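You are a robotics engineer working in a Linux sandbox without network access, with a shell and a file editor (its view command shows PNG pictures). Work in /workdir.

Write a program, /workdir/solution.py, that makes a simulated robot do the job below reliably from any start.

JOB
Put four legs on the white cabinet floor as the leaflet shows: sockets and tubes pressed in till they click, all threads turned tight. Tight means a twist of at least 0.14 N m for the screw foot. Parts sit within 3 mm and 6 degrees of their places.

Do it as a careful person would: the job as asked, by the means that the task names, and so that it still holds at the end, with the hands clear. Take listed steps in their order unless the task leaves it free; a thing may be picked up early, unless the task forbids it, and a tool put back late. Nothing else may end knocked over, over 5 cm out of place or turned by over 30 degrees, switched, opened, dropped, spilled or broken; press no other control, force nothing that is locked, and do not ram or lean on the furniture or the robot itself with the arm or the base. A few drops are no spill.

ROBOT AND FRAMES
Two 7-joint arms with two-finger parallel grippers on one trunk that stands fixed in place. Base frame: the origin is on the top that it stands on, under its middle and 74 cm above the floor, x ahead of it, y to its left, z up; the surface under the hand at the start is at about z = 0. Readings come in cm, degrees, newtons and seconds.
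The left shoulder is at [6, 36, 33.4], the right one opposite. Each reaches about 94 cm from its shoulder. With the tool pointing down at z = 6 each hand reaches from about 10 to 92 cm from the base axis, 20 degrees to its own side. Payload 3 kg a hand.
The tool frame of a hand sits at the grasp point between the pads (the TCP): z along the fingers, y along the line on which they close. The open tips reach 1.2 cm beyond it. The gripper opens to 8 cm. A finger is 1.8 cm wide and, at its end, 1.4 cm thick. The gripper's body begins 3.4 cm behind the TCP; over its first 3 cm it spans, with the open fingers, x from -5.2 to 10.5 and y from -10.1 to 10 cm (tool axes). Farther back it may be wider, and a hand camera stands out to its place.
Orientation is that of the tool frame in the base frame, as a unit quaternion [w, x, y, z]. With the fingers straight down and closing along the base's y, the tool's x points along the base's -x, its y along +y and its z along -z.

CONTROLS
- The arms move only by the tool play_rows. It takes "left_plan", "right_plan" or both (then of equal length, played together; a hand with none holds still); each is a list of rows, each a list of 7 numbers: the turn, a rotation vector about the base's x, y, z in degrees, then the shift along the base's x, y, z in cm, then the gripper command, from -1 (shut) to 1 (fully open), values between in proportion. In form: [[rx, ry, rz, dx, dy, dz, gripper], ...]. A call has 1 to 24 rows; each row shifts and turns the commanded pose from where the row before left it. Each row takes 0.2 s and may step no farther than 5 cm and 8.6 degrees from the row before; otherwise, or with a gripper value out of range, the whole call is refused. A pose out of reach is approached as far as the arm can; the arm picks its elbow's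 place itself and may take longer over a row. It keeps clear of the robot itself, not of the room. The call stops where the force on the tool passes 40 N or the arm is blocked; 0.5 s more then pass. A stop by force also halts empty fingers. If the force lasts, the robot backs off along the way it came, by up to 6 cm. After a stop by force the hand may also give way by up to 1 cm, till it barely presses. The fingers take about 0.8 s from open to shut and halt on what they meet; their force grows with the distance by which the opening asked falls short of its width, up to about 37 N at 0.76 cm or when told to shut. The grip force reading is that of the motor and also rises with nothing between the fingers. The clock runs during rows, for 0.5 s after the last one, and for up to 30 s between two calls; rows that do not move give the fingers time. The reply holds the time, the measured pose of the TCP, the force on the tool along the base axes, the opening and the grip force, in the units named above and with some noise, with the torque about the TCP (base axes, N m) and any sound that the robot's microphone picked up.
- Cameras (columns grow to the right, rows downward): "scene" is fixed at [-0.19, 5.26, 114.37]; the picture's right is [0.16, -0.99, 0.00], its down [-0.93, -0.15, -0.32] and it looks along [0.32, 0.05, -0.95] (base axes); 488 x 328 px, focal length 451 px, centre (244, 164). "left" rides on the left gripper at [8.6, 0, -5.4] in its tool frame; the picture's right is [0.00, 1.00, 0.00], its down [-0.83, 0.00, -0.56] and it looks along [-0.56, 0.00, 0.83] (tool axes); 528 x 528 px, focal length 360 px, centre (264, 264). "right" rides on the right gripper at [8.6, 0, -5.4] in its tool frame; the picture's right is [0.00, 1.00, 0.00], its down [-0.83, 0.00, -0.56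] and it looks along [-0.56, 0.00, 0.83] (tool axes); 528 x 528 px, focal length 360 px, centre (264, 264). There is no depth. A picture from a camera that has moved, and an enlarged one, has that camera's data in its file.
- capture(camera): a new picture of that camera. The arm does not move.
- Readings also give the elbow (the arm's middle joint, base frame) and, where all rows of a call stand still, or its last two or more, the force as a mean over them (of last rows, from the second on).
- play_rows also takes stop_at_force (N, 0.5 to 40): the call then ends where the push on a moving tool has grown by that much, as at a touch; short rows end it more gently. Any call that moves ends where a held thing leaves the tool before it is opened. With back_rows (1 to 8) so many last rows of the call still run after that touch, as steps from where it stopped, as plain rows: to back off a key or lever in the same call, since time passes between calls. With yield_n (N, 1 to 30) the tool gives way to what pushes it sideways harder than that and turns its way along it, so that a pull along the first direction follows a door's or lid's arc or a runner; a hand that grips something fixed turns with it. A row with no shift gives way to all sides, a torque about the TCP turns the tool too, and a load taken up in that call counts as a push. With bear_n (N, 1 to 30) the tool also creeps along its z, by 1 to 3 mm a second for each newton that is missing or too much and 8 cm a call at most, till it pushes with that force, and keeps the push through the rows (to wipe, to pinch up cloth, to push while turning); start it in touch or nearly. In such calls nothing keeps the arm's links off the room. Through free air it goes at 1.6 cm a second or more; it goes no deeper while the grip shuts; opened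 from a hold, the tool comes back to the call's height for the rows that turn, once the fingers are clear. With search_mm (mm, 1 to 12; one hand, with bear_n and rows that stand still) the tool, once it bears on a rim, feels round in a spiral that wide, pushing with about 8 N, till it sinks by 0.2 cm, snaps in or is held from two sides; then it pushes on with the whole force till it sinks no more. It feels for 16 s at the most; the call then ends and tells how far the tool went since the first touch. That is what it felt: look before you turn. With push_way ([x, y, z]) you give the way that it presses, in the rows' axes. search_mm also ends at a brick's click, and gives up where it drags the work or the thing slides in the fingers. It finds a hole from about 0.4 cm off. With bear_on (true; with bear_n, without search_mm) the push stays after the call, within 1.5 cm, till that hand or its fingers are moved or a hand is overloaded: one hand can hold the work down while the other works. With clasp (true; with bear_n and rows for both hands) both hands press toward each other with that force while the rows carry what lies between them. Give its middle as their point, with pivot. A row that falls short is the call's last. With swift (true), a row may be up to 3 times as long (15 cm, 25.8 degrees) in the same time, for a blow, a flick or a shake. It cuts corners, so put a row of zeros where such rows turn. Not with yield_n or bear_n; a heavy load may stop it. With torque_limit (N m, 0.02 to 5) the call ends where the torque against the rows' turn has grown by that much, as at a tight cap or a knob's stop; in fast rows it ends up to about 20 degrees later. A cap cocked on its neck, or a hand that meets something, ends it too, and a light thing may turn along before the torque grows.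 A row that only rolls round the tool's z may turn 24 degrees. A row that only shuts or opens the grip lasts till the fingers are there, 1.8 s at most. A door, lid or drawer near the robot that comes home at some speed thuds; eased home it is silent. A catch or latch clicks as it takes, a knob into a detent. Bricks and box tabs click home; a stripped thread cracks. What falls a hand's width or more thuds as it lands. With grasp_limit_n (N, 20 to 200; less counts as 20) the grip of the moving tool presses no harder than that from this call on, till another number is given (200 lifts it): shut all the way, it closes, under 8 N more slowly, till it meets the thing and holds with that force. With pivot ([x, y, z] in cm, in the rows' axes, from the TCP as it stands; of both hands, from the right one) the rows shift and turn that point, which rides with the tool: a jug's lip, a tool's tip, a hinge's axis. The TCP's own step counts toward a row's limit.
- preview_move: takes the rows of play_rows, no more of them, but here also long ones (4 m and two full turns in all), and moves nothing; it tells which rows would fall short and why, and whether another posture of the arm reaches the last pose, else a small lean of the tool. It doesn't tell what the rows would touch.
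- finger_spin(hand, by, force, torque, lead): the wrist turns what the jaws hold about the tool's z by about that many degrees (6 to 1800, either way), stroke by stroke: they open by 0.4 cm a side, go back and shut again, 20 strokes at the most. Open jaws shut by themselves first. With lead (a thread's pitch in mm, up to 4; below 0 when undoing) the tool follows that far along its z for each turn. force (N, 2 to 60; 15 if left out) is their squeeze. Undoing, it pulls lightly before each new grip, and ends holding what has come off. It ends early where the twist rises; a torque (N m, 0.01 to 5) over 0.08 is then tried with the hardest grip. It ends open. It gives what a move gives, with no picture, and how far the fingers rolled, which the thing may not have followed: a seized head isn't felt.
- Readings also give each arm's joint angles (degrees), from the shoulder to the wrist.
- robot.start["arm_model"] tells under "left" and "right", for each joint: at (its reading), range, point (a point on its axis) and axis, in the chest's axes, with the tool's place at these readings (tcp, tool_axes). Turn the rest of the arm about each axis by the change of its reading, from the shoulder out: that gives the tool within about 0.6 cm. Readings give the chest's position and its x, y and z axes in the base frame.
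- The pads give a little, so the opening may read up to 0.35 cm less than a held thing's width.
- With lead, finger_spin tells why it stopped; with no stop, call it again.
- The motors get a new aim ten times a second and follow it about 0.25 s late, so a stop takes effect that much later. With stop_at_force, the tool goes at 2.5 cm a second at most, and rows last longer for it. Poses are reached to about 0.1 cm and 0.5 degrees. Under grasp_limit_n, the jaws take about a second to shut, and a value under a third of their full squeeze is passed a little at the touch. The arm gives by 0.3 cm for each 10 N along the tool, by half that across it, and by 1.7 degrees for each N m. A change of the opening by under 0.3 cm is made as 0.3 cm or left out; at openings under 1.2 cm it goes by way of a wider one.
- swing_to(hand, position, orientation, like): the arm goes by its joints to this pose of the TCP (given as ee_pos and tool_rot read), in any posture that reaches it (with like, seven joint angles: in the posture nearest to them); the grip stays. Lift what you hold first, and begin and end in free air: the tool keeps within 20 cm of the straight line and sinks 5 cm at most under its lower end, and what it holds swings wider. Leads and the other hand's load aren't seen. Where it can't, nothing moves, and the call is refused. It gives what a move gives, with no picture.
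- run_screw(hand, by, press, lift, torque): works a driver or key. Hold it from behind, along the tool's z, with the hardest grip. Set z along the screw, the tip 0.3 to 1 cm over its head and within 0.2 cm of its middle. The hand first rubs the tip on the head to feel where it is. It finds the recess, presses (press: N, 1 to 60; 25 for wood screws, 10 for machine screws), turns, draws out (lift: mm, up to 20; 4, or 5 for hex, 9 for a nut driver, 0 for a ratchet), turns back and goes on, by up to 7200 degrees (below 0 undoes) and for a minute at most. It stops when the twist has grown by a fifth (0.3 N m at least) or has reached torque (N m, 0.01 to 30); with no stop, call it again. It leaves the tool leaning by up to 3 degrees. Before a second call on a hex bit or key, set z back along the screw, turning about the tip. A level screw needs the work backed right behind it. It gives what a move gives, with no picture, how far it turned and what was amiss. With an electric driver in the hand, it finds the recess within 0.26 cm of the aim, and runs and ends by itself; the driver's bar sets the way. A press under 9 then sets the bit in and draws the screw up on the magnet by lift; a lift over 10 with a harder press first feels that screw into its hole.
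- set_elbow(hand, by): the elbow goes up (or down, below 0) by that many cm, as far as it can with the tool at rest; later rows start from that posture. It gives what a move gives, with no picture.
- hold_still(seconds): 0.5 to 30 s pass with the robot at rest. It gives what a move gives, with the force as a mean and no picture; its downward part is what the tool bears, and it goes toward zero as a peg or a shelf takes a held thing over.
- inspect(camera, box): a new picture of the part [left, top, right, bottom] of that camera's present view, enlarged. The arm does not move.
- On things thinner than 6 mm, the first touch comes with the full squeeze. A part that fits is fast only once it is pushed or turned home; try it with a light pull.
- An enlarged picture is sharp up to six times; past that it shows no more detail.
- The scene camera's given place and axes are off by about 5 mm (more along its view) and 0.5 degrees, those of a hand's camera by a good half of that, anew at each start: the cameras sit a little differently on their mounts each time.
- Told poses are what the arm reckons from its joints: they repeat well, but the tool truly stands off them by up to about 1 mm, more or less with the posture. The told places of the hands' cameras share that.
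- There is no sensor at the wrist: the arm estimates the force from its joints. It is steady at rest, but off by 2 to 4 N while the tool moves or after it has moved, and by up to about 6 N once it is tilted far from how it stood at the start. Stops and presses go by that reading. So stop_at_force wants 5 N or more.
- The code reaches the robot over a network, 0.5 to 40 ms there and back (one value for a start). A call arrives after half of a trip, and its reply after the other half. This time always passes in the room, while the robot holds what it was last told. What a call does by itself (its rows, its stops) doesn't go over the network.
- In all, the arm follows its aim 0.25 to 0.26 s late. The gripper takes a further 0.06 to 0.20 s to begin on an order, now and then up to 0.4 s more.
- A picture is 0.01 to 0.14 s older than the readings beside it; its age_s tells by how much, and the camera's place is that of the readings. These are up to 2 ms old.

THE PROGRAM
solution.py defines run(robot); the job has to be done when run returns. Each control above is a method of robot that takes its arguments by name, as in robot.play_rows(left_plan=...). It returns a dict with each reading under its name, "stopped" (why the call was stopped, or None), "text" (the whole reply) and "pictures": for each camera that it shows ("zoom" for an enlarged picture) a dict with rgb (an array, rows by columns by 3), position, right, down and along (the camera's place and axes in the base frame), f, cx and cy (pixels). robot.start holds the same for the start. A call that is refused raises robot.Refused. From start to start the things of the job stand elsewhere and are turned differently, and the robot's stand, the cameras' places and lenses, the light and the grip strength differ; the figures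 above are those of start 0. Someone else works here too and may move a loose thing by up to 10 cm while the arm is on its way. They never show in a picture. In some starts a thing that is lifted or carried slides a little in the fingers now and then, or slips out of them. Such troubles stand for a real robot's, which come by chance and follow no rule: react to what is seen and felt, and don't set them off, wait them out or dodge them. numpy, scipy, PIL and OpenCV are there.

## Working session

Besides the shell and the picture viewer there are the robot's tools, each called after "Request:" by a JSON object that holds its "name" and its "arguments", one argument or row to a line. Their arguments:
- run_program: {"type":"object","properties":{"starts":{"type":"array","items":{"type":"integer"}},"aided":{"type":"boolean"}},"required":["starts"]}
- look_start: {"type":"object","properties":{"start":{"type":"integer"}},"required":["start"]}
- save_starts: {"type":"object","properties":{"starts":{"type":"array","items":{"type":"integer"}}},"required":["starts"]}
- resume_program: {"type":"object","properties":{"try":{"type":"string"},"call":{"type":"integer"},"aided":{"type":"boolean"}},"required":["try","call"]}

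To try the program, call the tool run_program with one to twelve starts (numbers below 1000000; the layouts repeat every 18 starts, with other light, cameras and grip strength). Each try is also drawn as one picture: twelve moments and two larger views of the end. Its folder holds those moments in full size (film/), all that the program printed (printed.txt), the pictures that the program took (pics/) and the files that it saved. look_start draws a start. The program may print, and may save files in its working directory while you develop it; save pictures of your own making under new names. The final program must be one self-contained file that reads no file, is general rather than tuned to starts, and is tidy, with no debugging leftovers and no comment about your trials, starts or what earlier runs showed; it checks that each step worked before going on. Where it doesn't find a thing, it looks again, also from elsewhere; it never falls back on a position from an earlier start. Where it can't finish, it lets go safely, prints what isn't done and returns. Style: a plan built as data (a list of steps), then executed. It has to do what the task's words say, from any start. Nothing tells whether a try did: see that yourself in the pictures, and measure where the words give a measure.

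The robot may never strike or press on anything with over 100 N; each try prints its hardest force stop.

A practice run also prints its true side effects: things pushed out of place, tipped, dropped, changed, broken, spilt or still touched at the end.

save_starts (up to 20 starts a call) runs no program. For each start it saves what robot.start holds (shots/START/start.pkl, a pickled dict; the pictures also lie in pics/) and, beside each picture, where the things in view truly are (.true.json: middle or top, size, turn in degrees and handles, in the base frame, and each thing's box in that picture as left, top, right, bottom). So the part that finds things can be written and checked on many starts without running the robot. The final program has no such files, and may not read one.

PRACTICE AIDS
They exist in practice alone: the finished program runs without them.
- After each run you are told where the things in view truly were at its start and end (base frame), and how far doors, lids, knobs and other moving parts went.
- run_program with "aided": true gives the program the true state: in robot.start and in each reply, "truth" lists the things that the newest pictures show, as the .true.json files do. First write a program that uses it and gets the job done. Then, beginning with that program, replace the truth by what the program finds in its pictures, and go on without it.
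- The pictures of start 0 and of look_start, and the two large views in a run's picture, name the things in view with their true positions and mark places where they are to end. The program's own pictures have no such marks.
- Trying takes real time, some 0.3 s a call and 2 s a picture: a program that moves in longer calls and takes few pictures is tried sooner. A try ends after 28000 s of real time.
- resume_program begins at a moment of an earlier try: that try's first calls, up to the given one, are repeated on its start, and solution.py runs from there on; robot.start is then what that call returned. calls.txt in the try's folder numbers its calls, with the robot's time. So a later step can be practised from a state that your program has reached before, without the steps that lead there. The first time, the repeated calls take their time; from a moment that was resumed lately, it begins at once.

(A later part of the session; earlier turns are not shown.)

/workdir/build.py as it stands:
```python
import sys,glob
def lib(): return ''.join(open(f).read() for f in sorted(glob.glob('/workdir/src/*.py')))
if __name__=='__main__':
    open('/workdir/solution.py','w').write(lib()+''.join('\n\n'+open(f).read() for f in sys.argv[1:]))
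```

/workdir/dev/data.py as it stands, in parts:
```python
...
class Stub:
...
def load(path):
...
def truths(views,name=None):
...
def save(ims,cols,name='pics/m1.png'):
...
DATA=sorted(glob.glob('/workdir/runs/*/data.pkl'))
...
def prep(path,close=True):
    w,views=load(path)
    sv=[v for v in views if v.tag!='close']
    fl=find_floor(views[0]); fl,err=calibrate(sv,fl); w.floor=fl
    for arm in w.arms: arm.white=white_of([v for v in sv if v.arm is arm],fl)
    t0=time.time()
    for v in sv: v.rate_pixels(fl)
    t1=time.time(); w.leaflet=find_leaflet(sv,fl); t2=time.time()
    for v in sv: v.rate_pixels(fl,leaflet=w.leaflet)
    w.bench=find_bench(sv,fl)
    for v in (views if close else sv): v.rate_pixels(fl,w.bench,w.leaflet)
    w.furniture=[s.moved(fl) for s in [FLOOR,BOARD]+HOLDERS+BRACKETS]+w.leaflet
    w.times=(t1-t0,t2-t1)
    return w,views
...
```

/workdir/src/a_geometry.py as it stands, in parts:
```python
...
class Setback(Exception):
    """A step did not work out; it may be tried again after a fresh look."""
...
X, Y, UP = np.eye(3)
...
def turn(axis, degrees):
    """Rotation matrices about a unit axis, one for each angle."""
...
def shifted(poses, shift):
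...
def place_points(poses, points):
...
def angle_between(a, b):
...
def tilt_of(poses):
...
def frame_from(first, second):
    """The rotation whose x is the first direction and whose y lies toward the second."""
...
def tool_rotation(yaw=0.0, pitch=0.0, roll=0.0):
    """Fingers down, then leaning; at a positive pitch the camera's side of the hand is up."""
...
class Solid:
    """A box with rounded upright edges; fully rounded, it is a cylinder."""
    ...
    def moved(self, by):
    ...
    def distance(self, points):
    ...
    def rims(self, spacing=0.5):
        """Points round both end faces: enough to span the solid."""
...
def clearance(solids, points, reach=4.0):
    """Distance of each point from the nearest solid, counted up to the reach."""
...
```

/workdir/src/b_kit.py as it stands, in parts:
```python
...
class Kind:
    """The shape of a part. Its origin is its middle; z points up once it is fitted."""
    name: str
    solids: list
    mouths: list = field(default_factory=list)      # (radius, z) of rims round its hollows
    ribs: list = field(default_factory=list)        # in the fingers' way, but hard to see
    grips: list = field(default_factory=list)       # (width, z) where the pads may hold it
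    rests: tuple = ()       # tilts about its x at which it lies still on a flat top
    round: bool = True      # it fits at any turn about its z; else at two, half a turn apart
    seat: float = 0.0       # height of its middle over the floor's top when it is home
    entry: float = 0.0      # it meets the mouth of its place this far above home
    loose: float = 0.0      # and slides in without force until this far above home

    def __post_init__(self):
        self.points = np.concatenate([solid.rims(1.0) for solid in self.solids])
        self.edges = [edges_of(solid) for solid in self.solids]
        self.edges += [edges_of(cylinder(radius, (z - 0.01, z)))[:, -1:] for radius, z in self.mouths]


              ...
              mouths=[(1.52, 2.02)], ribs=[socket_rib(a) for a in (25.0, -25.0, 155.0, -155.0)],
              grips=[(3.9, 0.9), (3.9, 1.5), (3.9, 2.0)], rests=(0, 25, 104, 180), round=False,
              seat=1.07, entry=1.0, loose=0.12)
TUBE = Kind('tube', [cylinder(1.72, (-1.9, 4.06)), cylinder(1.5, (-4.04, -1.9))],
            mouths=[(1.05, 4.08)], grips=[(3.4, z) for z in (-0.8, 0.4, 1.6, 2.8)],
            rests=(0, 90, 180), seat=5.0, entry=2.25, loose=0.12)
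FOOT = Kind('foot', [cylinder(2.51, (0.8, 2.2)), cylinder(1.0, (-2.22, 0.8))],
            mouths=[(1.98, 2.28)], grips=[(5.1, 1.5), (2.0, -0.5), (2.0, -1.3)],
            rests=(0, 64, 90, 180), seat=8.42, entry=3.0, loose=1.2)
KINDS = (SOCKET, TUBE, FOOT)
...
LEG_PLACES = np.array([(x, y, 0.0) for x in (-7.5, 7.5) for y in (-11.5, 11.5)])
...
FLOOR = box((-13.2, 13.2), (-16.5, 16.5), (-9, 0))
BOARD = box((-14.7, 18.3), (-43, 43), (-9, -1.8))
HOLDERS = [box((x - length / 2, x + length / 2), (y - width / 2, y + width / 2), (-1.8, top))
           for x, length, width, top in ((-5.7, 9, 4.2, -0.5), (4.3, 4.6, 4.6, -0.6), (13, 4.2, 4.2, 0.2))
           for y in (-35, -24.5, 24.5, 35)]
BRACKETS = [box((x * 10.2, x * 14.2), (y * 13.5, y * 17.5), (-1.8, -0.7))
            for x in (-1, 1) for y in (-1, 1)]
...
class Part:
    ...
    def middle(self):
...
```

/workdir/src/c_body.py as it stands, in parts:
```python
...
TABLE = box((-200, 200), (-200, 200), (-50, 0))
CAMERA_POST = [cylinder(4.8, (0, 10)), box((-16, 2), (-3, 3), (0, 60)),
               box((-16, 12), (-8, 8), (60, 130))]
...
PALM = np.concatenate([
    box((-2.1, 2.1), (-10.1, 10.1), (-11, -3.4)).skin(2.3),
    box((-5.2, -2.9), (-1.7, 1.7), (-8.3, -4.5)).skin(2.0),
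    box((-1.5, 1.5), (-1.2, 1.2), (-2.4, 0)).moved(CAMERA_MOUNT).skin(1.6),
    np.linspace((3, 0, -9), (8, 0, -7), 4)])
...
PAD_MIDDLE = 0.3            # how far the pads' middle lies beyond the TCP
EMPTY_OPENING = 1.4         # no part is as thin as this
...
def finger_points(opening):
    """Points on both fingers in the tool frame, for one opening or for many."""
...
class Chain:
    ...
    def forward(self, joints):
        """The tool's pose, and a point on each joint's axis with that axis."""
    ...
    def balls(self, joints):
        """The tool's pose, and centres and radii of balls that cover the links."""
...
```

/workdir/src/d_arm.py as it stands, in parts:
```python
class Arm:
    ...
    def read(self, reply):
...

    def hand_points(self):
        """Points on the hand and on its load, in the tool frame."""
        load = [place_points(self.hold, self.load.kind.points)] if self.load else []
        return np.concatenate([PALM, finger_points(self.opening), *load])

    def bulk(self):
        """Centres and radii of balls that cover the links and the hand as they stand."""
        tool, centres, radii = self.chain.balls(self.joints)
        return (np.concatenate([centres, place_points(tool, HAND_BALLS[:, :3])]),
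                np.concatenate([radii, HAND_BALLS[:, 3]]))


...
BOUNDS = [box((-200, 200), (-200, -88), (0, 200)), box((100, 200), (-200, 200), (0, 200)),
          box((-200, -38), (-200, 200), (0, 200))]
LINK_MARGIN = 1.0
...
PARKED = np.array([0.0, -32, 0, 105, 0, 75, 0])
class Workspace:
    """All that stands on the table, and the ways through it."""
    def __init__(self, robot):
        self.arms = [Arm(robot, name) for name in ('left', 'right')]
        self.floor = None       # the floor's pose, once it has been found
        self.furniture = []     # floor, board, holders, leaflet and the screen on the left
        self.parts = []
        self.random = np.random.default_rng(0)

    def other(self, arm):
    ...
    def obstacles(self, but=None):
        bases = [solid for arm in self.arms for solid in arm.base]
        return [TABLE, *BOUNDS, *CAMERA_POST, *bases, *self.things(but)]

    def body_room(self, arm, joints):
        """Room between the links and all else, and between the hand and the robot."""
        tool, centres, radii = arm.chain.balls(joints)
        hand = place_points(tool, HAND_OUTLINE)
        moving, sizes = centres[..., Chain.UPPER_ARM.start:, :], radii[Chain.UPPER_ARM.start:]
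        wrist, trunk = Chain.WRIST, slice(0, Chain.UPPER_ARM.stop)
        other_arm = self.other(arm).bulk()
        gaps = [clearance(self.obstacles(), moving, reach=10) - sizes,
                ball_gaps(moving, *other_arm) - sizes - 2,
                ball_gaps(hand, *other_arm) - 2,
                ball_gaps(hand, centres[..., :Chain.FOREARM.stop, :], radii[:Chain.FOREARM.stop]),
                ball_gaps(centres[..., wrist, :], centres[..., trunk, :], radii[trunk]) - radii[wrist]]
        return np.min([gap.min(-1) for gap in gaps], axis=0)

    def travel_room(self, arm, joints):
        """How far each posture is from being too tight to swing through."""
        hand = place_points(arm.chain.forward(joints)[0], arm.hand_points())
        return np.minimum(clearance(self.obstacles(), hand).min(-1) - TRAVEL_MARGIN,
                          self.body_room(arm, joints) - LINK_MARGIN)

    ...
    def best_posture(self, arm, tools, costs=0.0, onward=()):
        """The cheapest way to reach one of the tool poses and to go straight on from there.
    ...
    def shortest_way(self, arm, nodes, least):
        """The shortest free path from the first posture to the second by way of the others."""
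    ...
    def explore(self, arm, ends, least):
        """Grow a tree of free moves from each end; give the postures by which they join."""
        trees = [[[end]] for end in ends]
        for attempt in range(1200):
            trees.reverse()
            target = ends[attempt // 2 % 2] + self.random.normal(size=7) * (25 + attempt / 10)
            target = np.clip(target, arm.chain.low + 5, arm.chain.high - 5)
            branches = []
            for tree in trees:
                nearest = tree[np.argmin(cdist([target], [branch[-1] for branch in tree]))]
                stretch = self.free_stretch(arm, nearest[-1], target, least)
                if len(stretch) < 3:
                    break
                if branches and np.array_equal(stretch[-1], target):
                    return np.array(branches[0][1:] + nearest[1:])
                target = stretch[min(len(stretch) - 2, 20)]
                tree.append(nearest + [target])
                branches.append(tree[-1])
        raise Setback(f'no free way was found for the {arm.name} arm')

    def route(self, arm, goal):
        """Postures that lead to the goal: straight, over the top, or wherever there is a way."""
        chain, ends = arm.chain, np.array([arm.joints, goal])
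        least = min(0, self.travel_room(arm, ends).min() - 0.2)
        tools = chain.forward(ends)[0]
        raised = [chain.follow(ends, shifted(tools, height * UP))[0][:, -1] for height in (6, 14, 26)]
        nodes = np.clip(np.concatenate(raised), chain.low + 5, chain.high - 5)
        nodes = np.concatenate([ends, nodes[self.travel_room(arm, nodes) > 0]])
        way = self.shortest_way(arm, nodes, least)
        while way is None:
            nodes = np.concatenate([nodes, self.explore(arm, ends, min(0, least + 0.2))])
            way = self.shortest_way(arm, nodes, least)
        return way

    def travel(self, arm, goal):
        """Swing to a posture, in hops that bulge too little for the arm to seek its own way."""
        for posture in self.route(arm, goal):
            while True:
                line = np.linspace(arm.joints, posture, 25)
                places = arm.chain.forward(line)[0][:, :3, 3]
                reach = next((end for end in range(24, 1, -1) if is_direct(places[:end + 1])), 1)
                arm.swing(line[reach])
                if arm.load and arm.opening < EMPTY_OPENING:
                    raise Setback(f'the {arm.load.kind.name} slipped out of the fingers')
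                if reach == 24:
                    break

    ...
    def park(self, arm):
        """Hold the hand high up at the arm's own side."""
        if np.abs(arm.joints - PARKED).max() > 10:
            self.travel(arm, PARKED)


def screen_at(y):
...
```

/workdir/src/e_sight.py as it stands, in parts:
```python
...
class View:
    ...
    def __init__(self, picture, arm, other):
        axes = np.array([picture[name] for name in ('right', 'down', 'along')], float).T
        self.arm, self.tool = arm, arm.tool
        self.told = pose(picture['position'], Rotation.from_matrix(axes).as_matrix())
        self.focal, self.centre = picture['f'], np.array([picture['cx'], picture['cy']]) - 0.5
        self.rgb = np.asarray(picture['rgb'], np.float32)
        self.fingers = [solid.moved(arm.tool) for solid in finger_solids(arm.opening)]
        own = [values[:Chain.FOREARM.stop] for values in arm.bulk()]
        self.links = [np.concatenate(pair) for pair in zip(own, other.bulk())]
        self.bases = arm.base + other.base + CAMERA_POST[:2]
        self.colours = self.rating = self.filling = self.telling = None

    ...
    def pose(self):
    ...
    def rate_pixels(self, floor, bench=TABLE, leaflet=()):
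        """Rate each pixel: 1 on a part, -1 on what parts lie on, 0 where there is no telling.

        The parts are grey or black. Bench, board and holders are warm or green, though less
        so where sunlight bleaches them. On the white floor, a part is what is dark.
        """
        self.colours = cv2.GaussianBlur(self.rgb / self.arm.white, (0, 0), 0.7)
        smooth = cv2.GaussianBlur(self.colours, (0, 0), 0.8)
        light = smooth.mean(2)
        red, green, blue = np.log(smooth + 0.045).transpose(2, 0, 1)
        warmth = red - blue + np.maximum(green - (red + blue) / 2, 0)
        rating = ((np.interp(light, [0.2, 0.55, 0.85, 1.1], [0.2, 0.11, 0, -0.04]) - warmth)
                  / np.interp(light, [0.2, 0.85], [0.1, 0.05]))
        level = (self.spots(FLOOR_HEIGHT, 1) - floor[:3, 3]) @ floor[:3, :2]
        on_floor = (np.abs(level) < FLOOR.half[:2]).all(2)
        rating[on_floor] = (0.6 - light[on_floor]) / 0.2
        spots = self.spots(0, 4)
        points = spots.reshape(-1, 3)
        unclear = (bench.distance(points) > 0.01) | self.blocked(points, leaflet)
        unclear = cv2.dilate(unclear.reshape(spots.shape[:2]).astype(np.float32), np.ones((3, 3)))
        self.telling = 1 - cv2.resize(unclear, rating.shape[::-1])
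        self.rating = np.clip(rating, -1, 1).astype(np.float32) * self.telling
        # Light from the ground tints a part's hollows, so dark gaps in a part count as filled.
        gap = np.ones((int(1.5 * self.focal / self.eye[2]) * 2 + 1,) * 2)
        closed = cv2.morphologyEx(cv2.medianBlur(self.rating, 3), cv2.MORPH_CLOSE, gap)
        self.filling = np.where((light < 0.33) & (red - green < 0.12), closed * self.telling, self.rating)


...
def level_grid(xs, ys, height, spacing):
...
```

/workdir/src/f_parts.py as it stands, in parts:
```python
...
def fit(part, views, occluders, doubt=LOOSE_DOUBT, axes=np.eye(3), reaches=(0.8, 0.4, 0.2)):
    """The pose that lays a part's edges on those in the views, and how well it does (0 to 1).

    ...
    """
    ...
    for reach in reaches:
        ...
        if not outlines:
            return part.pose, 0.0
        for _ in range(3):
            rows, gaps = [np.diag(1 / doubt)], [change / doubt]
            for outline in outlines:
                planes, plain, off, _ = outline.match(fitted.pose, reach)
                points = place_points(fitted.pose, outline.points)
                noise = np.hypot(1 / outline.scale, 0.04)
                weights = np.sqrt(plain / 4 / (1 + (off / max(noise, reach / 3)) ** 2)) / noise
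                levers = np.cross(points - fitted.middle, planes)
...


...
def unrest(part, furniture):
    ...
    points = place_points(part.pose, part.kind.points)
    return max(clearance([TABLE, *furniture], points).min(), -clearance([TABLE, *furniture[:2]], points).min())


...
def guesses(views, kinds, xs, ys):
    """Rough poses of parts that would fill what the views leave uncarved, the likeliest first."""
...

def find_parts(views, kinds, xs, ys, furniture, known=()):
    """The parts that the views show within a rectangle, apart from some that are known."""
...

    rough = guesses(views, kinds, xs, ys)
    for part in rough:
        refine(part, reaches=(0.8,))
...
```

```bash
cd /workdir && python - <<'EOF'
s=open('src/b_kit.py').read()
s=s.replace("# (width, z) where the pads may hold it","# (width, z, cost) where the pads may hold it")
s=s.replace("grips=[(3.9, 0.9), (3.9, 1.5), (3.9, 2.0)], rests","grips=[(3.9, 0.9, 0), (3.9, 1.4, 0.4), (3.9, 1.9, 1.5)],\n              rests")
s=s.replace("grips=[(3.4, z) for z in (-0.8, 0.4, 1.6, 2.8)],","grips=[(3.4, z, abs(z - 1) / 5) for z in (-0.8, 0.4, 1.6, 2.8)],")
s=s.replace("grips=[(5.1, 1.5), (2.0, -0.5), (2.0, -1.3)]","grips=[(5.1, 1.5, 0), (2.0, -0.7, 0.3), (2.0, -1.4, 0.8)]")
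open('src/b_kit.py','w').write(s)

s=open('src/d_arm.py').read()
s=s.replace('''    def bulk(self):
        """Centres and radii of balls that cover the links and the hand as they stand."""
        tool, centres, radii = self.chain.balls(self.joints)
''','''    def bulk(self, joints):
        """Centres and radii of balls that cover the links and the hand."""
        tool, centres, radii = self.chain.balls(joints)
''')
s=s.replace('''    def body_room(self, arm, joints):
        """Room between the links and all else, and between the hand and the robot."""''','''    def body_room(self, arm, joints, other_joints=PARKED):
        """Room between the links and all else, and between the hand and the robot."""''')
s=s.replace("other_arm = self.other(arm).bulk()","other_arm = self.other(arm).bulk(other_joints)")
s=s.replace("self.body_room(arm, joints) - LINK_MARGIN)","self.body_room(arm, joints, self.other(arm).joints) - LINK_MARGIN)")
s=s.replace('''        way = self.shortest_way(arm, nodes, least)
        while way is None:
            nodes = np.concatenate([nodes, self.explore(arm, ends, min(0, least + 0.2))])
            way = self.shortest_way(arm, nodes, least)
        return way
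''','''        for _ in range(3):
            way = self.shortest_way(arm, nodes, least)
            if way is not None:
                return way
            nodes = np.concatenate([nodes, self.explore(arm, ends, min(0, least + 0.2))])
        raise Setback(f'no free way was found for the {arm.name} arm')
''')
s=s.replace('''                    return np.array(branches[0][1:] + nearest[1:])
''','''                    return np.array(branches[0][1:] + nearest[1:])
''').replace('''                branches.append(tree[-1])
        raise Setback(f'no free way was found for the {arm.name} arm')
''','''                branches.append(tree[-1])
        return np.zeros((0, 7))
''')
s=s.replace('''        for posture in self.route(arm, goal):
''','''        if goal is not PARKED:
            self.park(self.other(arm))
        for posture in self.route(arm, goal):
''')
s=s.replace('''                if arm.load and arm.opening < EMPTY_OPENING:
                    raise Setback(f'the {arm.load.kind.name} slipped out of the fingers')
''','''                arm.check_load()
''')
s=s.replace('''    def hand_points(self):''','''    def check_load(self):
        if self.load and self.opening < EMPTY_OPENING:
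            lost, self.load = self.load, None
            raise Setback(f'the {lost.kind.name} slipped out of the fingers')

    def hand_points(self):''')
s=s.replace('''        self.floor = None       # the floor's pose, once it has been found
        self.furniture = []     # floor, board, holders, leaflet and the screen on the left
''','''        self.floor = None       # the floor's pose, once it has been found
        self.bench = TABLE
        self.furniture = []     # floor, board, holders and leaflet
        self.screen = None      # it stands along the bench's left edge
''')
s=s.replace("return [TABLE, *BOUNDS, *CAMERA_POST,","return [TABLE, self.screen, *BOUNDS, *CAMERA_POST,")
s=s.replace('''        """Hold the hand high up at the arm's own side."""''','''        """Hold the hand high up at the arm's own side, where it waits while the other works."""''')
open('src/d_arm.py','w').write(s)

s=open('src/e_sight.py').read()
s=s.replace("for values in arm.bulk()]","for values in arm.bulk(arm.joints)]").replace("other.bulk())]","other.bulk(other.joints))]")
s=s.replace("(0.6 - light[on_floor]) / 0.2","(0.68 - light[on_floor]) / 0.18")
open('src/e_sight.py','w').write(s)

s=open('src/f_parts.py').read()
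s=s.replace('''    return max(clearance([TABLE, *furniture], points).min(), -clearance([TABLE, *furniture[:2]], points).min())
''','''    bulk = place_points(part.pose, np.concatenate([solid.rims(1.0) for solid in part.kind.solids[:2]]))
    return max(clearance([TABLE, *furniture], points).min(), -clearance([TABLE, *furniture[:2]], bulk).min())
''')
s=s.replace("def find_parts(views, kinds, xs, ys, furniture, known=()):","def find_parts(views, kinds, xs, ys, furniture, known=(), expected=()):")
s=s.replace("    rough = guesses(views, kinds, xs, ys)\n","    rough = [guess for guess in guesses(views, kinds, xs, ys) + [Part(part.kind, part.pose) for part in expected]\n             if not any(np.linalg.norm(guess.middle - part.middle) < 2 for part in known)]\n")
open('src/f_parts.py','w').write(s)
EOF
cat > src/g_grasps.py <<'EOF'


# --------------------------------------------------------------------------------------------
# Choosing how to take a part and how to put it down
# --------------------------------------------------------------------------------------------

STAND_OFF = 7.0     # the hand comes and goes along its fingers from this far
LIFT = 7.0
SPINS = np.arange(0.0, 360, 15)


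@dataclass
class Grasp:
    """One way for an arm to take a part."""
    arm: Arm
    part: Part
    tool: np.ndarray        # the tool's pose in the part's frame as the fingers shut
    hold: np.ndarray        # the part's pose in the tool frame once they have shut
    width: float
    opening: float
    posture: np.ndarray     # the joints at the stand-off
    cost: float


def backed_off(tools, distance):
    return shifted(tools, -distance * tools[..., :3, 2])


def hand_room(solids, tools, openings):
    """Room round the fingers at each tool pose; the palm is to keep further off than they."""
    if not len(tools):
        return np.zeros(0)
    fingers = clearance(solids, place_points(tools, finger_points(openings)), reach=2).min(-1)
    return np.minimum(fingers, clearance(solids, place_points(tools, PALM)).min(-1) / 1.5 - 0.3)


def approach_cost(solids, tools, openings):
    """A cost for coming in to each tool pose at a slant or through a tight gap."""
    openings, room = np.broadcast_to(openings, len(tools)), np.full(len(tools), 0.8)
    for back, spare in ((0, 0), (1.2, 0), (2.6, 0), (4.5, 0), (STAND_OFF, 0.7)):
        free = room > 0.15
        room[free] = np.minimum(room[free], hand_room(solids, backed_off(tools[free], back), openings[free]) - spare)
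    slant = angle_between(tools[:, :3, 2], -UP)
    return np.where(room > 0.15, 6 * (0.8 - room) ** 2 + (slant / 55) ** 2, np.inf)


@functools.cache
def grips_on(kind):
    """Tool poses in a part's frame with the pads on either side of its axis, by rows of one
    height and pitch, and the width and the cost of each."""
    rows = []
    for (width, z, cost), pitch in itertools.product(kind.grips, np.arange(-165.0, 181, 15)):
        rotations = tool_rotation(SPINS, pitch)
        tools = pose(z * UP - PAD_MIDDLE * rotations[..., 2], rotations)
        free = hand_room(kind.solids + kind.ribs, tools, width + 0.3) > 0.1
        rows += [(tool, width, cost, len(rows)) for tool in tools[free]]
    tools, widths, costs, rows = (np.array(column) for column in zip(*rows))
    return tools, widths, costs, rows if kind.round else np.arange(len(tools))


def spun_level(part):
    """A round part's pose, turned about its own axis till its y lies level."""
    axis = part.pose[:3, 2]
    return pose(part.middle, frame_from(axis, X if abs(axis[2]) > 0.98 else UP)[:, [1, 2, 0]])


def homes(space, kind, leg):
    """The poses in which a part sits right in a leg."""
    return space.floor @ pose(leg + kind.seat * UP, turn(UP, SPINS if kind.round else [0.0, 180.0]))


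def resting_places(space, arm, part):
    """Poses for laying a part down in the open, as nearly upright as may be, and their costs."""
    kind, things = part.kind, space.obstacles(but=part)[1:]
    board = space.furniture[1]
    spots = level_grid((15, 75), (-60, 60), 0, 3).reshape(-1, 3)
    spots[board.distance(spots + UP) < 0, 2] = board.high[2]
    ring = spots[:, None] + 4.5 * turn(UP, SPINS) @ X
    level = np.ptp(board.distance((ring * [1, 1, 0] + UP).reshape(-1, 3)).reshape(len(spots), -1) < 0 * 1, axis=1) \
        if False else np.abs(board.distance(spots * [1, 1, 0] - 3 * UP)) > 4
    room = clearance([thing for thing in things if thing is not board], spots + UP, reach=12)
    good = level & (room > 5.5) & (space.bench.distance(spots * [1, 1, 0] - 20 * UP) < -10)
    reach = np.linalg.norm((spots - arm.chain.shoulder)[:, :2], axis=1)
    costs = (np.abs(reach - 50) / 15 + (12 - room) / 5 + np.abs(spots[:, 1] - space.floor[1, 3]) / 40
             + np.linalg.norm(spots - part.middle, axis=1) / 60 + space.random.random(len(spots)) / 3)
    chosen = []
    for index in np.flatnonzero(good)[np.argsort(costs[good])]:
        if len(chosen) < 3 and all(np.linalg.norm(spots[index] - spots[other]) > 8 for other in chosen):
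            chosen.append(index)
    poses, totals = [], []
    for index, tilt in itertools.product(chosen, [tilt for tilt in kind.rests if tilt < 100]):
        spins = [0.0, 180.0] if tilt else [0.0]
        rotations = (turn(UP, SPINS[::2])[:, None] @ turn(Y if kind.round else X, tilt) @ turn(UP, spins)).reshape(-1, 3, 3)
        heights = -(kind.points @ rotations[0, 2]).min()
        poses += list(pose(spots[index] + heights * UP, rotations))
        totals += [costs[index] + tilt / 60] * len(rotations)
    return np.reshape(poses, (-1, 4, 4)), np.array(totals)


def plan_release(space, arm, part, hold, width, targets, costs=0.0):
    """The best way to bring a held part down onto one of some poses and to draw back from it.

    The answer is the cost, that pose, and the joints for waiting above it; or None.
    """
    tools = targets @ np.linalg.inv(hold)
    steep = tools[:, 2, 2] < 0.1
    costs = np.broadcast_to(costs, len(tools))[steep]
    targets, tools, solids = targets[steep], tools[steep], space.obstacles(but=part)
    costs = costs + approach_cost(solids, tools, width + 1.6)
    above = shifted(tools, (part.kind.entry + 3.5) * UP)
    free = np.isfinite(costs)
    free[free] = hand_room(solids, above[free], width) > 1
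    found = space.best_posture(arm, above[free], costs[free], [tools[free], backed_off(tools[free], STAND_OFF)])
    return found and (found[0], targets[free][found[1]], found[2][0])


def plan_grasp(space, arm, part, targets, target_costs=0.0, skews=(0,), upright=True):
    """The best grasp by which an arm can take a part and bring it to one of some poses, or None.

    A skewed grasp meets a lying tube askew and lets the fingers turn it square as they shut.
    """
    if part.kind.round:
        part.pose = spun_level(part)
    grips, widths, costs, rows = grips_on(part.kind)
    if upright:
        costs = np.where(grips[:, 2, 2] < 0.1, costs + (angle_between(grips[:, :3, 2], -UP) / 55) ** 2, np.inf)
        costs[grips[:, 2, 3] + PAD_MIDDLE * grips[:, 2, 2] < part.kind.solids[0].low[2]] = np.inf
    else:
        rows = np.arange(len(grips))
    usable = np.flatnonzero(np.isfinite(costs) & (grips[:, :3, 2] @ part.pose[2, :3] < -0.2))
    which, skew, spare = (grid.ravel() for grid in np.meshgrid(usable, skews, [2.2, 1.1]))
    tools = part.pose @ grips[which]
    tools[:, :3, :3] = turn(UP, skew) @ tools[:, :3, :3]
    openings = np.minimum(widths[which] + spare + np.abs(skew) / 15, 8)
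    total = costs[which] + np.abs(skew) / 12 + approach_cost(space.obstacles(), tools, openings)
    free = np.isfinite(total)
    total[free] += np.where(hand_room(space.obstacles(but=part), shifted(tools[free], LIFT / 2 * UP),
                                      widths[which[free]]) > 0.3, 0, np.inf)
    best, tried = None, 0
    while tried < (4 if best else 24):
        free = np.argsort(total)[:min(120, np.isfinite(total).sum())]
        if not len(free):
            break
        tried += 1
        found = space.best_posture(arm, backed_off(tools[free], STAND_OFF), total[free],
                                   [tools[free], shifted(tools[free], LIFT * UP)])
        if not found:
            total[free] = np.inf
            continue
        index = free[found[1]]
        grip, width = grips[which[index]], widths[which[index]]
        total[rows[which] == rows[which[index]]] = np.inf
        release = plan_release(space, arm, part, np.linalg.inv(grip), width, targets, target_costs)
        if release:
            cost = found[0] + release[0]
            if not best or cost < best.cost:
                best = Grasp(arm, part, np.linalg.inv(part.pose) @ tools[index], np.linalg.inv(grip),
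                             width, openings[index], found[2][0], cost)
    return best
EOF
sed -i 's/w.furniture=\[s.moved(fl) for s in \[FLOOR,BOARD\]+HOLDERS+BRACKETS\]+w.leaflet/&; w.screen=screen_at(w.bench.high[1]+5.5)/' dev/data.py
cat > t.py <<'EOF'
import build; exec(build.lib()); exec(open('dev/data.py').read())
out={}
for path in DATA:
    w,views=prep(path); ts=truths(views); ps=[]
    for t in ts:
        c=np.array(t['centre']); vs=[v for v in views if v.tag=='close' and np.linalg.norm(v.e['at']-c)<1]
        ps.append(find_parts(vs,[k for k in KINDS if k.name in t['name']],c[0]+np.array([-2,2]),c[1]+np.array([-2,2]),w.furniture)[0])
    out[path]=dict(start=w.arms[0].robot.start,floor=w.floor,bench=vars(w.bench),leaflet=[vars(s) for s in w.leaflet],parts=[(p.kind.name,p.pose) for p in ps])
pickle.dump(out,open('dev/worlds.pkl','wb'))
EOF
python t.py
cat >> dev/data.py <<'EOF'
def world(path):
    d=pickle.load(open('dev/worlds.pkl','rb'))[path]; r=Stub(); r.start=d['start']; w=Workspace(r); S=lambda v:Solid(v['pose'],v['half'],v['rounding'])
    w.floor=d['floor']; w.bench=S(d['bench']); w.screen=screen_at(w.bench.high[1]+5.5)
    w.furniture=[s.moved(w.floor) for s in [FLOOR,BOARD]+HOLDERS+BRACKETS]+[S(v) for v in d['leaflet']]
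    w.parts=[Part([k for k in KINDS if k.name==n][0],P) for n,P in d['parts']]
    for a in w.arms: a.joints=PARKED.copy(); a.tool=a.chain.forward(a.joints)[0]
    return w
def gdesc(g):
    if not g: return '-'
    T=g.part.pose@g.tool; G=np.linalg.inv(g.hold)
    return 'c%.1f z%.1f p%d slant%d o%.1f'%(g.cost,G[2,3]+PAD_MIDDLE*G[2,2],round(angle_between(G[:3,2],-UP)*np.sign(G[2,0]+1e-6)),round(angle_between(T[:3,2],-UP)),g.opening)
EOF
cat > t_plan.py <<'EOF'
import build; exec(build.lib()); exec(open('dev/data.py').read())
for path in [DATA[int(i)] for i in sys.argv[1:]]:
    w=world(path); print(path[-18:],w.floor[:3,3])
    for kind in KINDS:
        ps=[p for p in w.parts if p.kind is kind]; ps.sort(key=lambda p:(p.middle[1]>w.floor[1,3],p.middle[0]))
        for p,leg in zip(ps,LEG_PLACES[[0,2,1,3]]):
            t0=time.time(); gs=[plan_grasp(w,a,p,homes(w,kind,leg)) for a in w.arms]; t1=time.time(); extra=''
            if not any(gs):
                if kind is TUBE: extra+=' skew '+str([gdesc(plan_grasp(w,a,p,homes(w,kind,leg),skews=(-45,-30,-15,15,30,45))) for a in w.arms])
                extra+=' aside '+str([gdesc(plan_grasp(w,a,p,*resting_places(w,a,p),upright=False)) for a in w.arms])
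            print('  ',kind.name,p.middle.round(1),round(tilt_of(p.pose)),' | '.join(map(gdesc,gs)),'%.1fs'%(t1-t0),extra,'%.1fs'%(time.time()-t1) if extra else '')
            p.pose=homes(w,kind,leg)[0]; p.fitted=True
EOF
export OMP_NUM_THREADS=1 OPENBLAS_NUM_THREADS=1; python t_plan.py 0 1 2 3 > a.txt 2>&1 & python t_plan.py 4 5 6 7 > b.txt 2>&1; wait; cat a.txt b.txt
```

```text
0_start12/data.pkl [33.64 12.03  3.3 ]
   socket [ 14.3 -19.9   2.6] 105 - | - 0.2s  aside ['-', '-'] 0.1s
   socket [ 27.9 -12.5   3.8] 0 c1.2 z0.9 p0 slant0 o6.1 | c2.3 z1.4 p15 slant15 o6.1 1.2s  
   socket [28.1 36.5  3.6] 1 c5.8 z1.4 p30 slant29 o6.1 | c2.3 z1.4 p-15 slant14 o6.1 1.2s  
   socket [28.1 46.9  3.8] 1 c3.3 z0.9 p30 slant29 o6.1 | c4.3 z1.4 p-30 slant30 o6.1 1.0s  
   tube [40.  -8.5  3.3] 91 - | - 0.3s  skew ['-', '-'] aside ['-', '-'] 1.8s
   tube [ 40.9 -29.4   3.3] 91 c5.6 z0.4 p75 slant16 o5.6 | c6.5 z0.4 p75 slant16 o5.6 0.8s  
   tube [38.  53.8  3.4] 88 c6.6 z0.4 p75 slant19 o5.6 | - 0.6s  
   tube [38.4 40.6  3.3] 90 - | - 0.2s  skew ['-', '-'] aside ['-', '-'] 1.6s
   foot [ 46.7 -17.9   3.8] 1 c1.3 z1.5 p0 slant1 o7.3 | c1.1 z1.5 p0 slant1 o7.3 1.2s  
   foot [ 47.5 -29.4   3.9] 1 c1.6 z1.5 p0 slant1 o7.3 | c1.1 z1.5 p15 slant14 o7.3 1.0s  
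   foot [46.  39.7  3.9] 1 c3.2 z1.5 p30 slant29 o7.3 | c4.1 z1.5 p-30 slant30 o7.3 0.9s  
   foot [46.5 54.2  3.9] 1 c1.2 z1.5 p15 slant15 o7.3 | - 0.7s  
0_start13/data.pkl [33.61  2.15  3.3 ]
   socket [ 20.6 -35.1   3.6] 24 c9.3 z1.9 p60 slant36 o6.1 | - 1.8s  
   socket [ 36.3 -39.9   3. ] 15 c5.1 z1.4 p30 slant19 o6.1 | c2.5 z1.4 p15 slant27 o6.1 0.9s  
   socket [27.9 26.6  4. ] 1 c4.9 z0.9 p30 slant29 o6.1 | c1.4 z0.9 p0 slant1 o6.1 1.1s  
   socket [28.  37.   4.1] 1 c4.7 z0.9 p30 slant29 o6.1 | c2.3 z1.4 p15 slant14 o6.1 1.1s  
   tube [ 37.9 -22.3   5.6] 0 c1.5 z2.8 p0 slant0 o5.6 | c2.3 z2.8 p15 slant15 o5.6 1.3s  
   tube [ 38.  -32.8   5.6] 0 c1.6 z2.8 p0 slant0 o5.6 | c2.0 z2.8 p15 slant15 o5.6 1.5s  
   tube [42.2 24.1  3.5] 90 c7.7 z2.8 p75 slant15 o5.6 | c6.9 z2.8 p75 slant15 o4.5 0.9s  
   tube [46.3 47.9  2.7] 101 c7.8 z2.8 p90 slant11 o5.6 | - 0.8s  
   foot [ 46.7 -22.3   3.8] 2 c1.3 z1.5 p15 slant13 o7.3 | c1.7 z1.5 p15 slant13 o7.3 1.0s  
   foot [ 49.7 -34.1   3.8] 1 c2.2 z1.5 p-15 slant16 o7.3 | c0.9 z1.5 p0 slant1 o7.3 1.1s  
   foot [30.6 56.3  2.3] 178 - | - 0.0s  aside ['-', '-'] 1.9s
   foot [39.4 33.8  3.8] 1 c1.8 z1.5 p15 slant15 o7.3 | c1.5 z1.5 p-15 slant14 o7.3 1.0s  
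0_start14/data.pkl [33.68 12.04  3.3 ]
   socket [ 19.4 -23.3   3.7] 1 c1.9 z0.9 p-15 slant15 o6.1 | c4.3 z1.4 p45 slant46 o6.1 1.1s  
   socket [ 34.9 -32.1   2.9] 13 c1.9 z0.9 p-15 slant5 o6.1 | c3.2 z1.4 p30 slant17 o6.1 1.1s  
   socket [27.9 36.5  3.9] 1 c5.9 z1.4 p30 slant30 o6.1 | c2.3 z0.9 p15 slant15 o6.1 0.9s  
   socket [40.4 55.6  2.7] 24 c1.7 z0.9 p15 slant19 o6.1 | - 0.8s  
   tube [ 37.9 -12.4   5.5] 0 c1.6 z2.8 p15 slant15 o5.6 | c1.6 z2.8 p15 slant15 o5.6 1.4s  
   tube [ 51.2 -27.7   3.3] 89 c7.6 z2.8 p75 slant14 o4.5 | c6.1 z2.8 p60 slant29 o4.5 0.8s  
   tube [27.8 68.6  1.8] 90 - | - 0.1s  skew ['-', '-'] aside ['-', '-'] 0.8s
   tube [37.9 36.4  5.6] 1 c2.2 z2.8 p15 slant15 o5.6 | c2.0 z2.8 p-15 slant14 o5.6 1.4s  
   foot [ 43.7 -33.6   2. ] 62 c7.0 z1.5 p75 slant19 o7.3 | c2.3 z1.5 p-15 slant47 o7.3 0.9s  
   foot [ 47.6 -15.5   3.8] 3 c1.0 z1.5 p0 slant3 o7.3 | c1.0 z1.5 p0 slant3 o7.3 1.1s  
   foot [46.8 36.5  3.7] 1 c3.2 z1.5 p30 slant30 o7.3 | c2.4 z1.5 p-15 slant15 o7.3 1.1s  
   foot [50.7 51.4  3.7] 1 c1.2 z1.5 p15 slant16 o7.3 | - 0.7s  
0_start15/data.pkl [33.67 12.08  3.3 ]
   socket [ 21.1 -24.5   3.7] 25 c2.4 z1.4 p30 slant5 o6.1 | c6.0 z1.4 p45 slant44 o6.1 1.2s  
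   socket [ 23.8 -12.9   3.9] 1 c1.1 z0.9 p0 slant1 o6.1 | c2.6 z0.9 p30 slant30 o6.1 1.2s  
   socket [27.9 36.4  4. ] 1 c5.7 z1.4 p30 slant29 o6.1 | c2.3 z1.4 p-15 slant14 o6.1 1.2s  
   socket [29.9 55.2  2.8] 13 c2.0 z1.4 p15 slant28 o6.1 | - 1.0s  
   tube [ 39.8 -18.1   3.3] 89 - | - 0.2s  skew ['c12.4 z2.8 p90 slant1 o7.6', 'c13.4 z2.8 p90 slant1 o6.5'] aside ['-', '-'] 2.1s
   tube [ 48.4 -28.3   3.4] 89 c8.6 z-0.8 p75 slant14 o4.5 | c8.1 z-0.8 p75 slant14 o4.5 0.6s  
   tube [33.9 69.3  1.5] 90 c7.4 z2.8 p-45 slant45 o4.5 | - 0.2s  
   tube [43.8 42.1  3.1] 90 - | - 0.3s  skew ['c14.3 z2.8 p90 slant0 o8.0', '-'] aside ['c7.3 z-0.8 p-90 slant0 o4.5', '-'] 1.9s
   foot [ 39.2 -28.6   3.9] 0 c1.3 z1.5 p0 slant0 o7.3 | c1.7 z1.5 p15 slant15 o7.3 0.9s  
   foot [ 47.2 -17.6   3.9] 1 c1.0 z1.5 p0 slant1 o7.3 | c0.9 z1.5 p0 slant1 o7.3 1.2s  
   foot [46.7 36.6  3.7] 1 c3.3 z1.5 p30 slant30 o7.3 | c2.5 z1.5 p-15 slant14 o7.3 1.0s  
   foot [49.5 54.4  3.7] 1 c1.2 z1.5 p15 slant14 o7.3 | - 0.7s  
0_start17/data.pkl [33.71 12.06  3.3 ]
   socket [ 22.5 -25.6   3.7] 25 c2.8 z1.4 p-30 slant5 o6.1 | c8.7 z1.4 p60 slant35 o6.1 1.1s  
   socket [ 24.5 -16.1   3.7] 27 c2.4 z0.9 p-15 slant22 o5.0 | c5.0 z0.9 p-15 slant22 o5.0 1.2s  
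   socket [27.9 47.   3.8] 1 c5.4 z0.9 p30 slant30 o6.1 | c5.3 z1.4 p30 slant29 o6.1 1.0s  
   socket [27.9 36.5  3.9] 0 c5.7 z1.4 p30 slant30 o6.1 | c2.4 z1.4 p15 slant15 o6.1 0.9s  
   tube [33.8 -8.2  3.4] 92 - | - 0.3s  skew ['-', '-'] aside ['-', '-'] 1.6s
   tube [ 38.  -22.9   5.8] 0 c1.3 z2.8 p0 slant0 o5.6 | c1.8 z2.8 p15 slant15 o5.6 1.3s  
   tube [38.  36.5  5.5] 1 c3.8 z2.8 p30 slant30 o5.6 | c2.0 z2.8 p-15 slant14 o5.6 1.4s  
   tube [46.6 52.4  3.3] 90 c4.6 z2.8 p-45 slant47 o5.6 | - 0.6s  
   foot [ 41.7 -30.3   3.8] 3 c1.6 z1.5 p0 slant3 o7.3 | c1.6 z1.5 p15 slant12 o7.3 1.1s  
   foot [ 45.7 -19.3   3.7] 5 c1.0 z1.5 p0 slant5 o7.3 | c1.2 z1.5 p15 slant11 o7.3 1.0s  
   foot [46.7 36.4  3.7] 0 c3.2 z1.5 p30 slant30 o7.3 | c2.4 z1.5 p-15 slant15 o7.3 0.9s  
   foot [62.2 45.1  2.1] 178 - | - 0.0s  aside ['-', '-'] 1.9s
20_start2/data.pkl [28.72  2.    3.3 ]
   socket [ 24.8 -44.1   2.2] 25 c9.7 z1.9 p60 slant36 o6.1 | c4.4 z1.4 p30 slant34 o6.1 0.8s  
   socket [ 26.2 -30.8   3.9] 5 c1.6 z0.9 p0 slant5 o6.1 | c7.9 z0.9 p0 slant5 o6.1 1.1s  
   socket [23.  26.4  3.8] 1 c14.6 z0.9 p0 slant1 o6.1 | c1.5 z0.9 p0 slant1 o6.1 1.4s  
   socket [25.6 44.4  3.6] 1 c4.3 z1.4 p30 slant30 o6.1 | c4.3 z1.4 p-30 slant31 o6.1 1.0s  
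   tube [  2.  -22.6   1.9] 89 - | - 0.2s  skew ['-', '-'] aside ['-', '-'] 1.4s
   tube [ 37.7 -30.8   3.3] 88 - | - 0.1s  skew ['c14.2 z2.8 p90 slant2 o8.0', 'c13.7 z2.8 p60 slant28 o8.0'] aside ['-', '-'] 1.8s
   tube [16.7 49.4  1.7] 88 - | - 0.1s  skew ['-', '-'] aside ['-', '-'] 1.2s
   tube [34.9 30.7  3.3] 91 c17.0 z2.8 p90 slant1 o4.5 | - 0.5s  
   foot [ 41.6 -22.6   3.8] 1 c1.4 z1.5 p0 slant1 o7.3 | c2.2 z1.5 p15 slant15 o7.3 1.0s  
   foot [ 49.3 -40.2   2. ] 64 - | c2.5 z1.5 p-30 slant34 o7.3 0.6s  
   foot [41.7 26.5  3.8] 3 c2.5 z1.5 p30 slant28 o7.3 | c1.3 z1.5 p0 slant3 o7.3 0.9s  
   foot [46.  34.   3.9] 1 c1.2 z1.5 p15 slant15 o7.3 | c1.9 z1.5 p-15 slant15 o7.3 1.0s  
20_start7/data.pkl [33.67 -7.9   3.3 ]
   socket [ 19.3 -41.2   3.8] 1 c6.0 z1.9 p45 slant46 o6.1 | c7.8 z1.9 p45 slant46 o6.1 0.9s  
   socket [ 24.5 -50.4   3.7] 2 - | c3.6 z0.9 p30 slant31 o6.1 0.9s  
   socket [28.  16.5  3.8] 1 c2.9 z0.9 p30 slant29 o6.1 | c1.3 z0.9 p0 slant1 o6.1 1.1s  
   socket [33.5 34.5  3.7] 1 c4.7 z0.9 p15 slant15 o6.1 | c1.5 z0.9 p0 slant1 o6.1 1.0s  
   tube [ 26.2 -27.5   3.3] 91 - | - 0.2s  skew ['-', '-'] aside ['-', '-'] 1.6s
   tube [ 37.9 -42.8   5.6] 0 c3.2 z2.8 p-30 slant30 o5.6 | c2.0 z2.8 p15 slant15 o5.6 1.4s  
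   tube [38.1 27.1  5.6] 1 c2.2 z2.8 p15 slant15 o5.6 | c1.7 z2.8 p15 slant15 o5.6 1.3s  
   tube [48.8 23.   3.3] 91 c5.5 z2.8 p-45 slant46 o4.5 | c9.7 z2.8 p90 slant1 o4.5 0.8s  
   foot [ 42.3 -50.5   3.9] 0 - | c2.7 z1.5 p30 slant30 o7.3 0.7s  
   foot [ 49.9 -32.7   3.9] 1 c2.1 z1.5 p-15 slant15 o7.3 | c1.2 z1.5 p15 slant14 o7.3 1.0s  
   foot [45.4 13.5  3.8] 1 c1.2 z1.5 p15 slant14 o7.3 | c1.4 z1.5 p0 slant1 o7.3 0.9s  
   foot [49.5 31.6  3.7] 0 c1.1 z1.5 p15 slant15 o7.3 | c1.9 z1.5 p-15 slant15 o7.3 1.0s  
20_start9/data.pkl [33.71  2.06  3.3 ]
   socket [ 20.3 -27.    3. ] 13 c2.6 z1.4 p-15 slant4 o6.1 | c7.5 z1.4 p45 slant44 o6.1 1.1s  
   socket [ 26.1 -43.1   2.1] 23 c8.1 z1.4 p45 slant22 o6.1 | c3.9 z1.4 p30 slant33 o6.1 0.9s  
   socket [28.  26.5  3.9] 1 c4.9 z0.9 p30 slant29 o6.1 | c1.4 z0.9 p0 slant1 o6.1 1.0s  
   socket [28.  37.   3.9] 3 c5.0 z0.9 p30 slant28 o6.1 | c2.4 z1.4 p-15 slant12 o6.1 1.2s  
   tube [ 42.7 -26.5   3.3] 89 c8.7 z0.4 p75 slant14 o5.6 | c5.4 z1.6 p60 slant29 o5.6 1.0s  
   tube [ 52.6 -47.2   1.8] 91 - | c5.2 z2.8 p-60 slant31 o5.6 0.5s  
   tube [34.7 44.1  3.3] 89 c4.7 z2.8 p-60 slant29 o5.6 | - 0.6s  
   tube [42.3 33.4  3.2] 92 - | - 0.2s  skew ['c10.7 z0.4 p75 slant17 o6.6', '-'] aside ['c6.7 z1.6 p105 slant13 o4.5', '-'] 2.6s
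   foot [ 46.7 -22.6   3.8] 1 c1.3 z1.5 p15 slant14 o7.3 | c1.8 z1.5 p15 slant16 o7.3 1.0s  
   foot [ 53.9 -52.6   2.4] 178 - | - 0.0s  aside ['-', '-'] 2.0s
   foot [46.6 26.5  3.9] 3 c2.3 z1.5 p15 slant15 o7.3 | c1.3 z1.5 p0 slant3 o7.3 1.0s  
   foot [51.  36.9  3.9] 2 c1.1 z1.5 p0 slant2 o7.3 | c3.9 z1.5 p30 slant30 o7.3 1.0s  
```

```bash
cd /workdir && cat > t.py <<'EOF'
import build; exec(build.lib()); exec(open('dev/data.py').read())
cases=[(0,[14.3,-19.9]),(0,[40,-8.5]),(0,[38.4,40.6]),(2,[27.8,68.6]),(3,[39.8,-18.1]),(3,[43.8,42.1]),(4,[33.8,-8.2]),(5,[2,-22.6]),(5,[37.7,-30.8]),(5,[16.7,49.4]),(6,[26.2,-27.5]),(7,[42.3,33.4])]
ims=[]
for i,c in cases:
    w,views=load(DATA[i]); vs=[v for v in views if v.tag=='close' and np.linalg.norm(v.e['at'][:2]-c)<1]
    v=max(vs,key=lambda v:v.eye[2]); ims.append(255*(v.rgb[84:444,84:444]/255)**0.7)
save(ims,4)
EOF
python t.py
```

```text
(no output)
```

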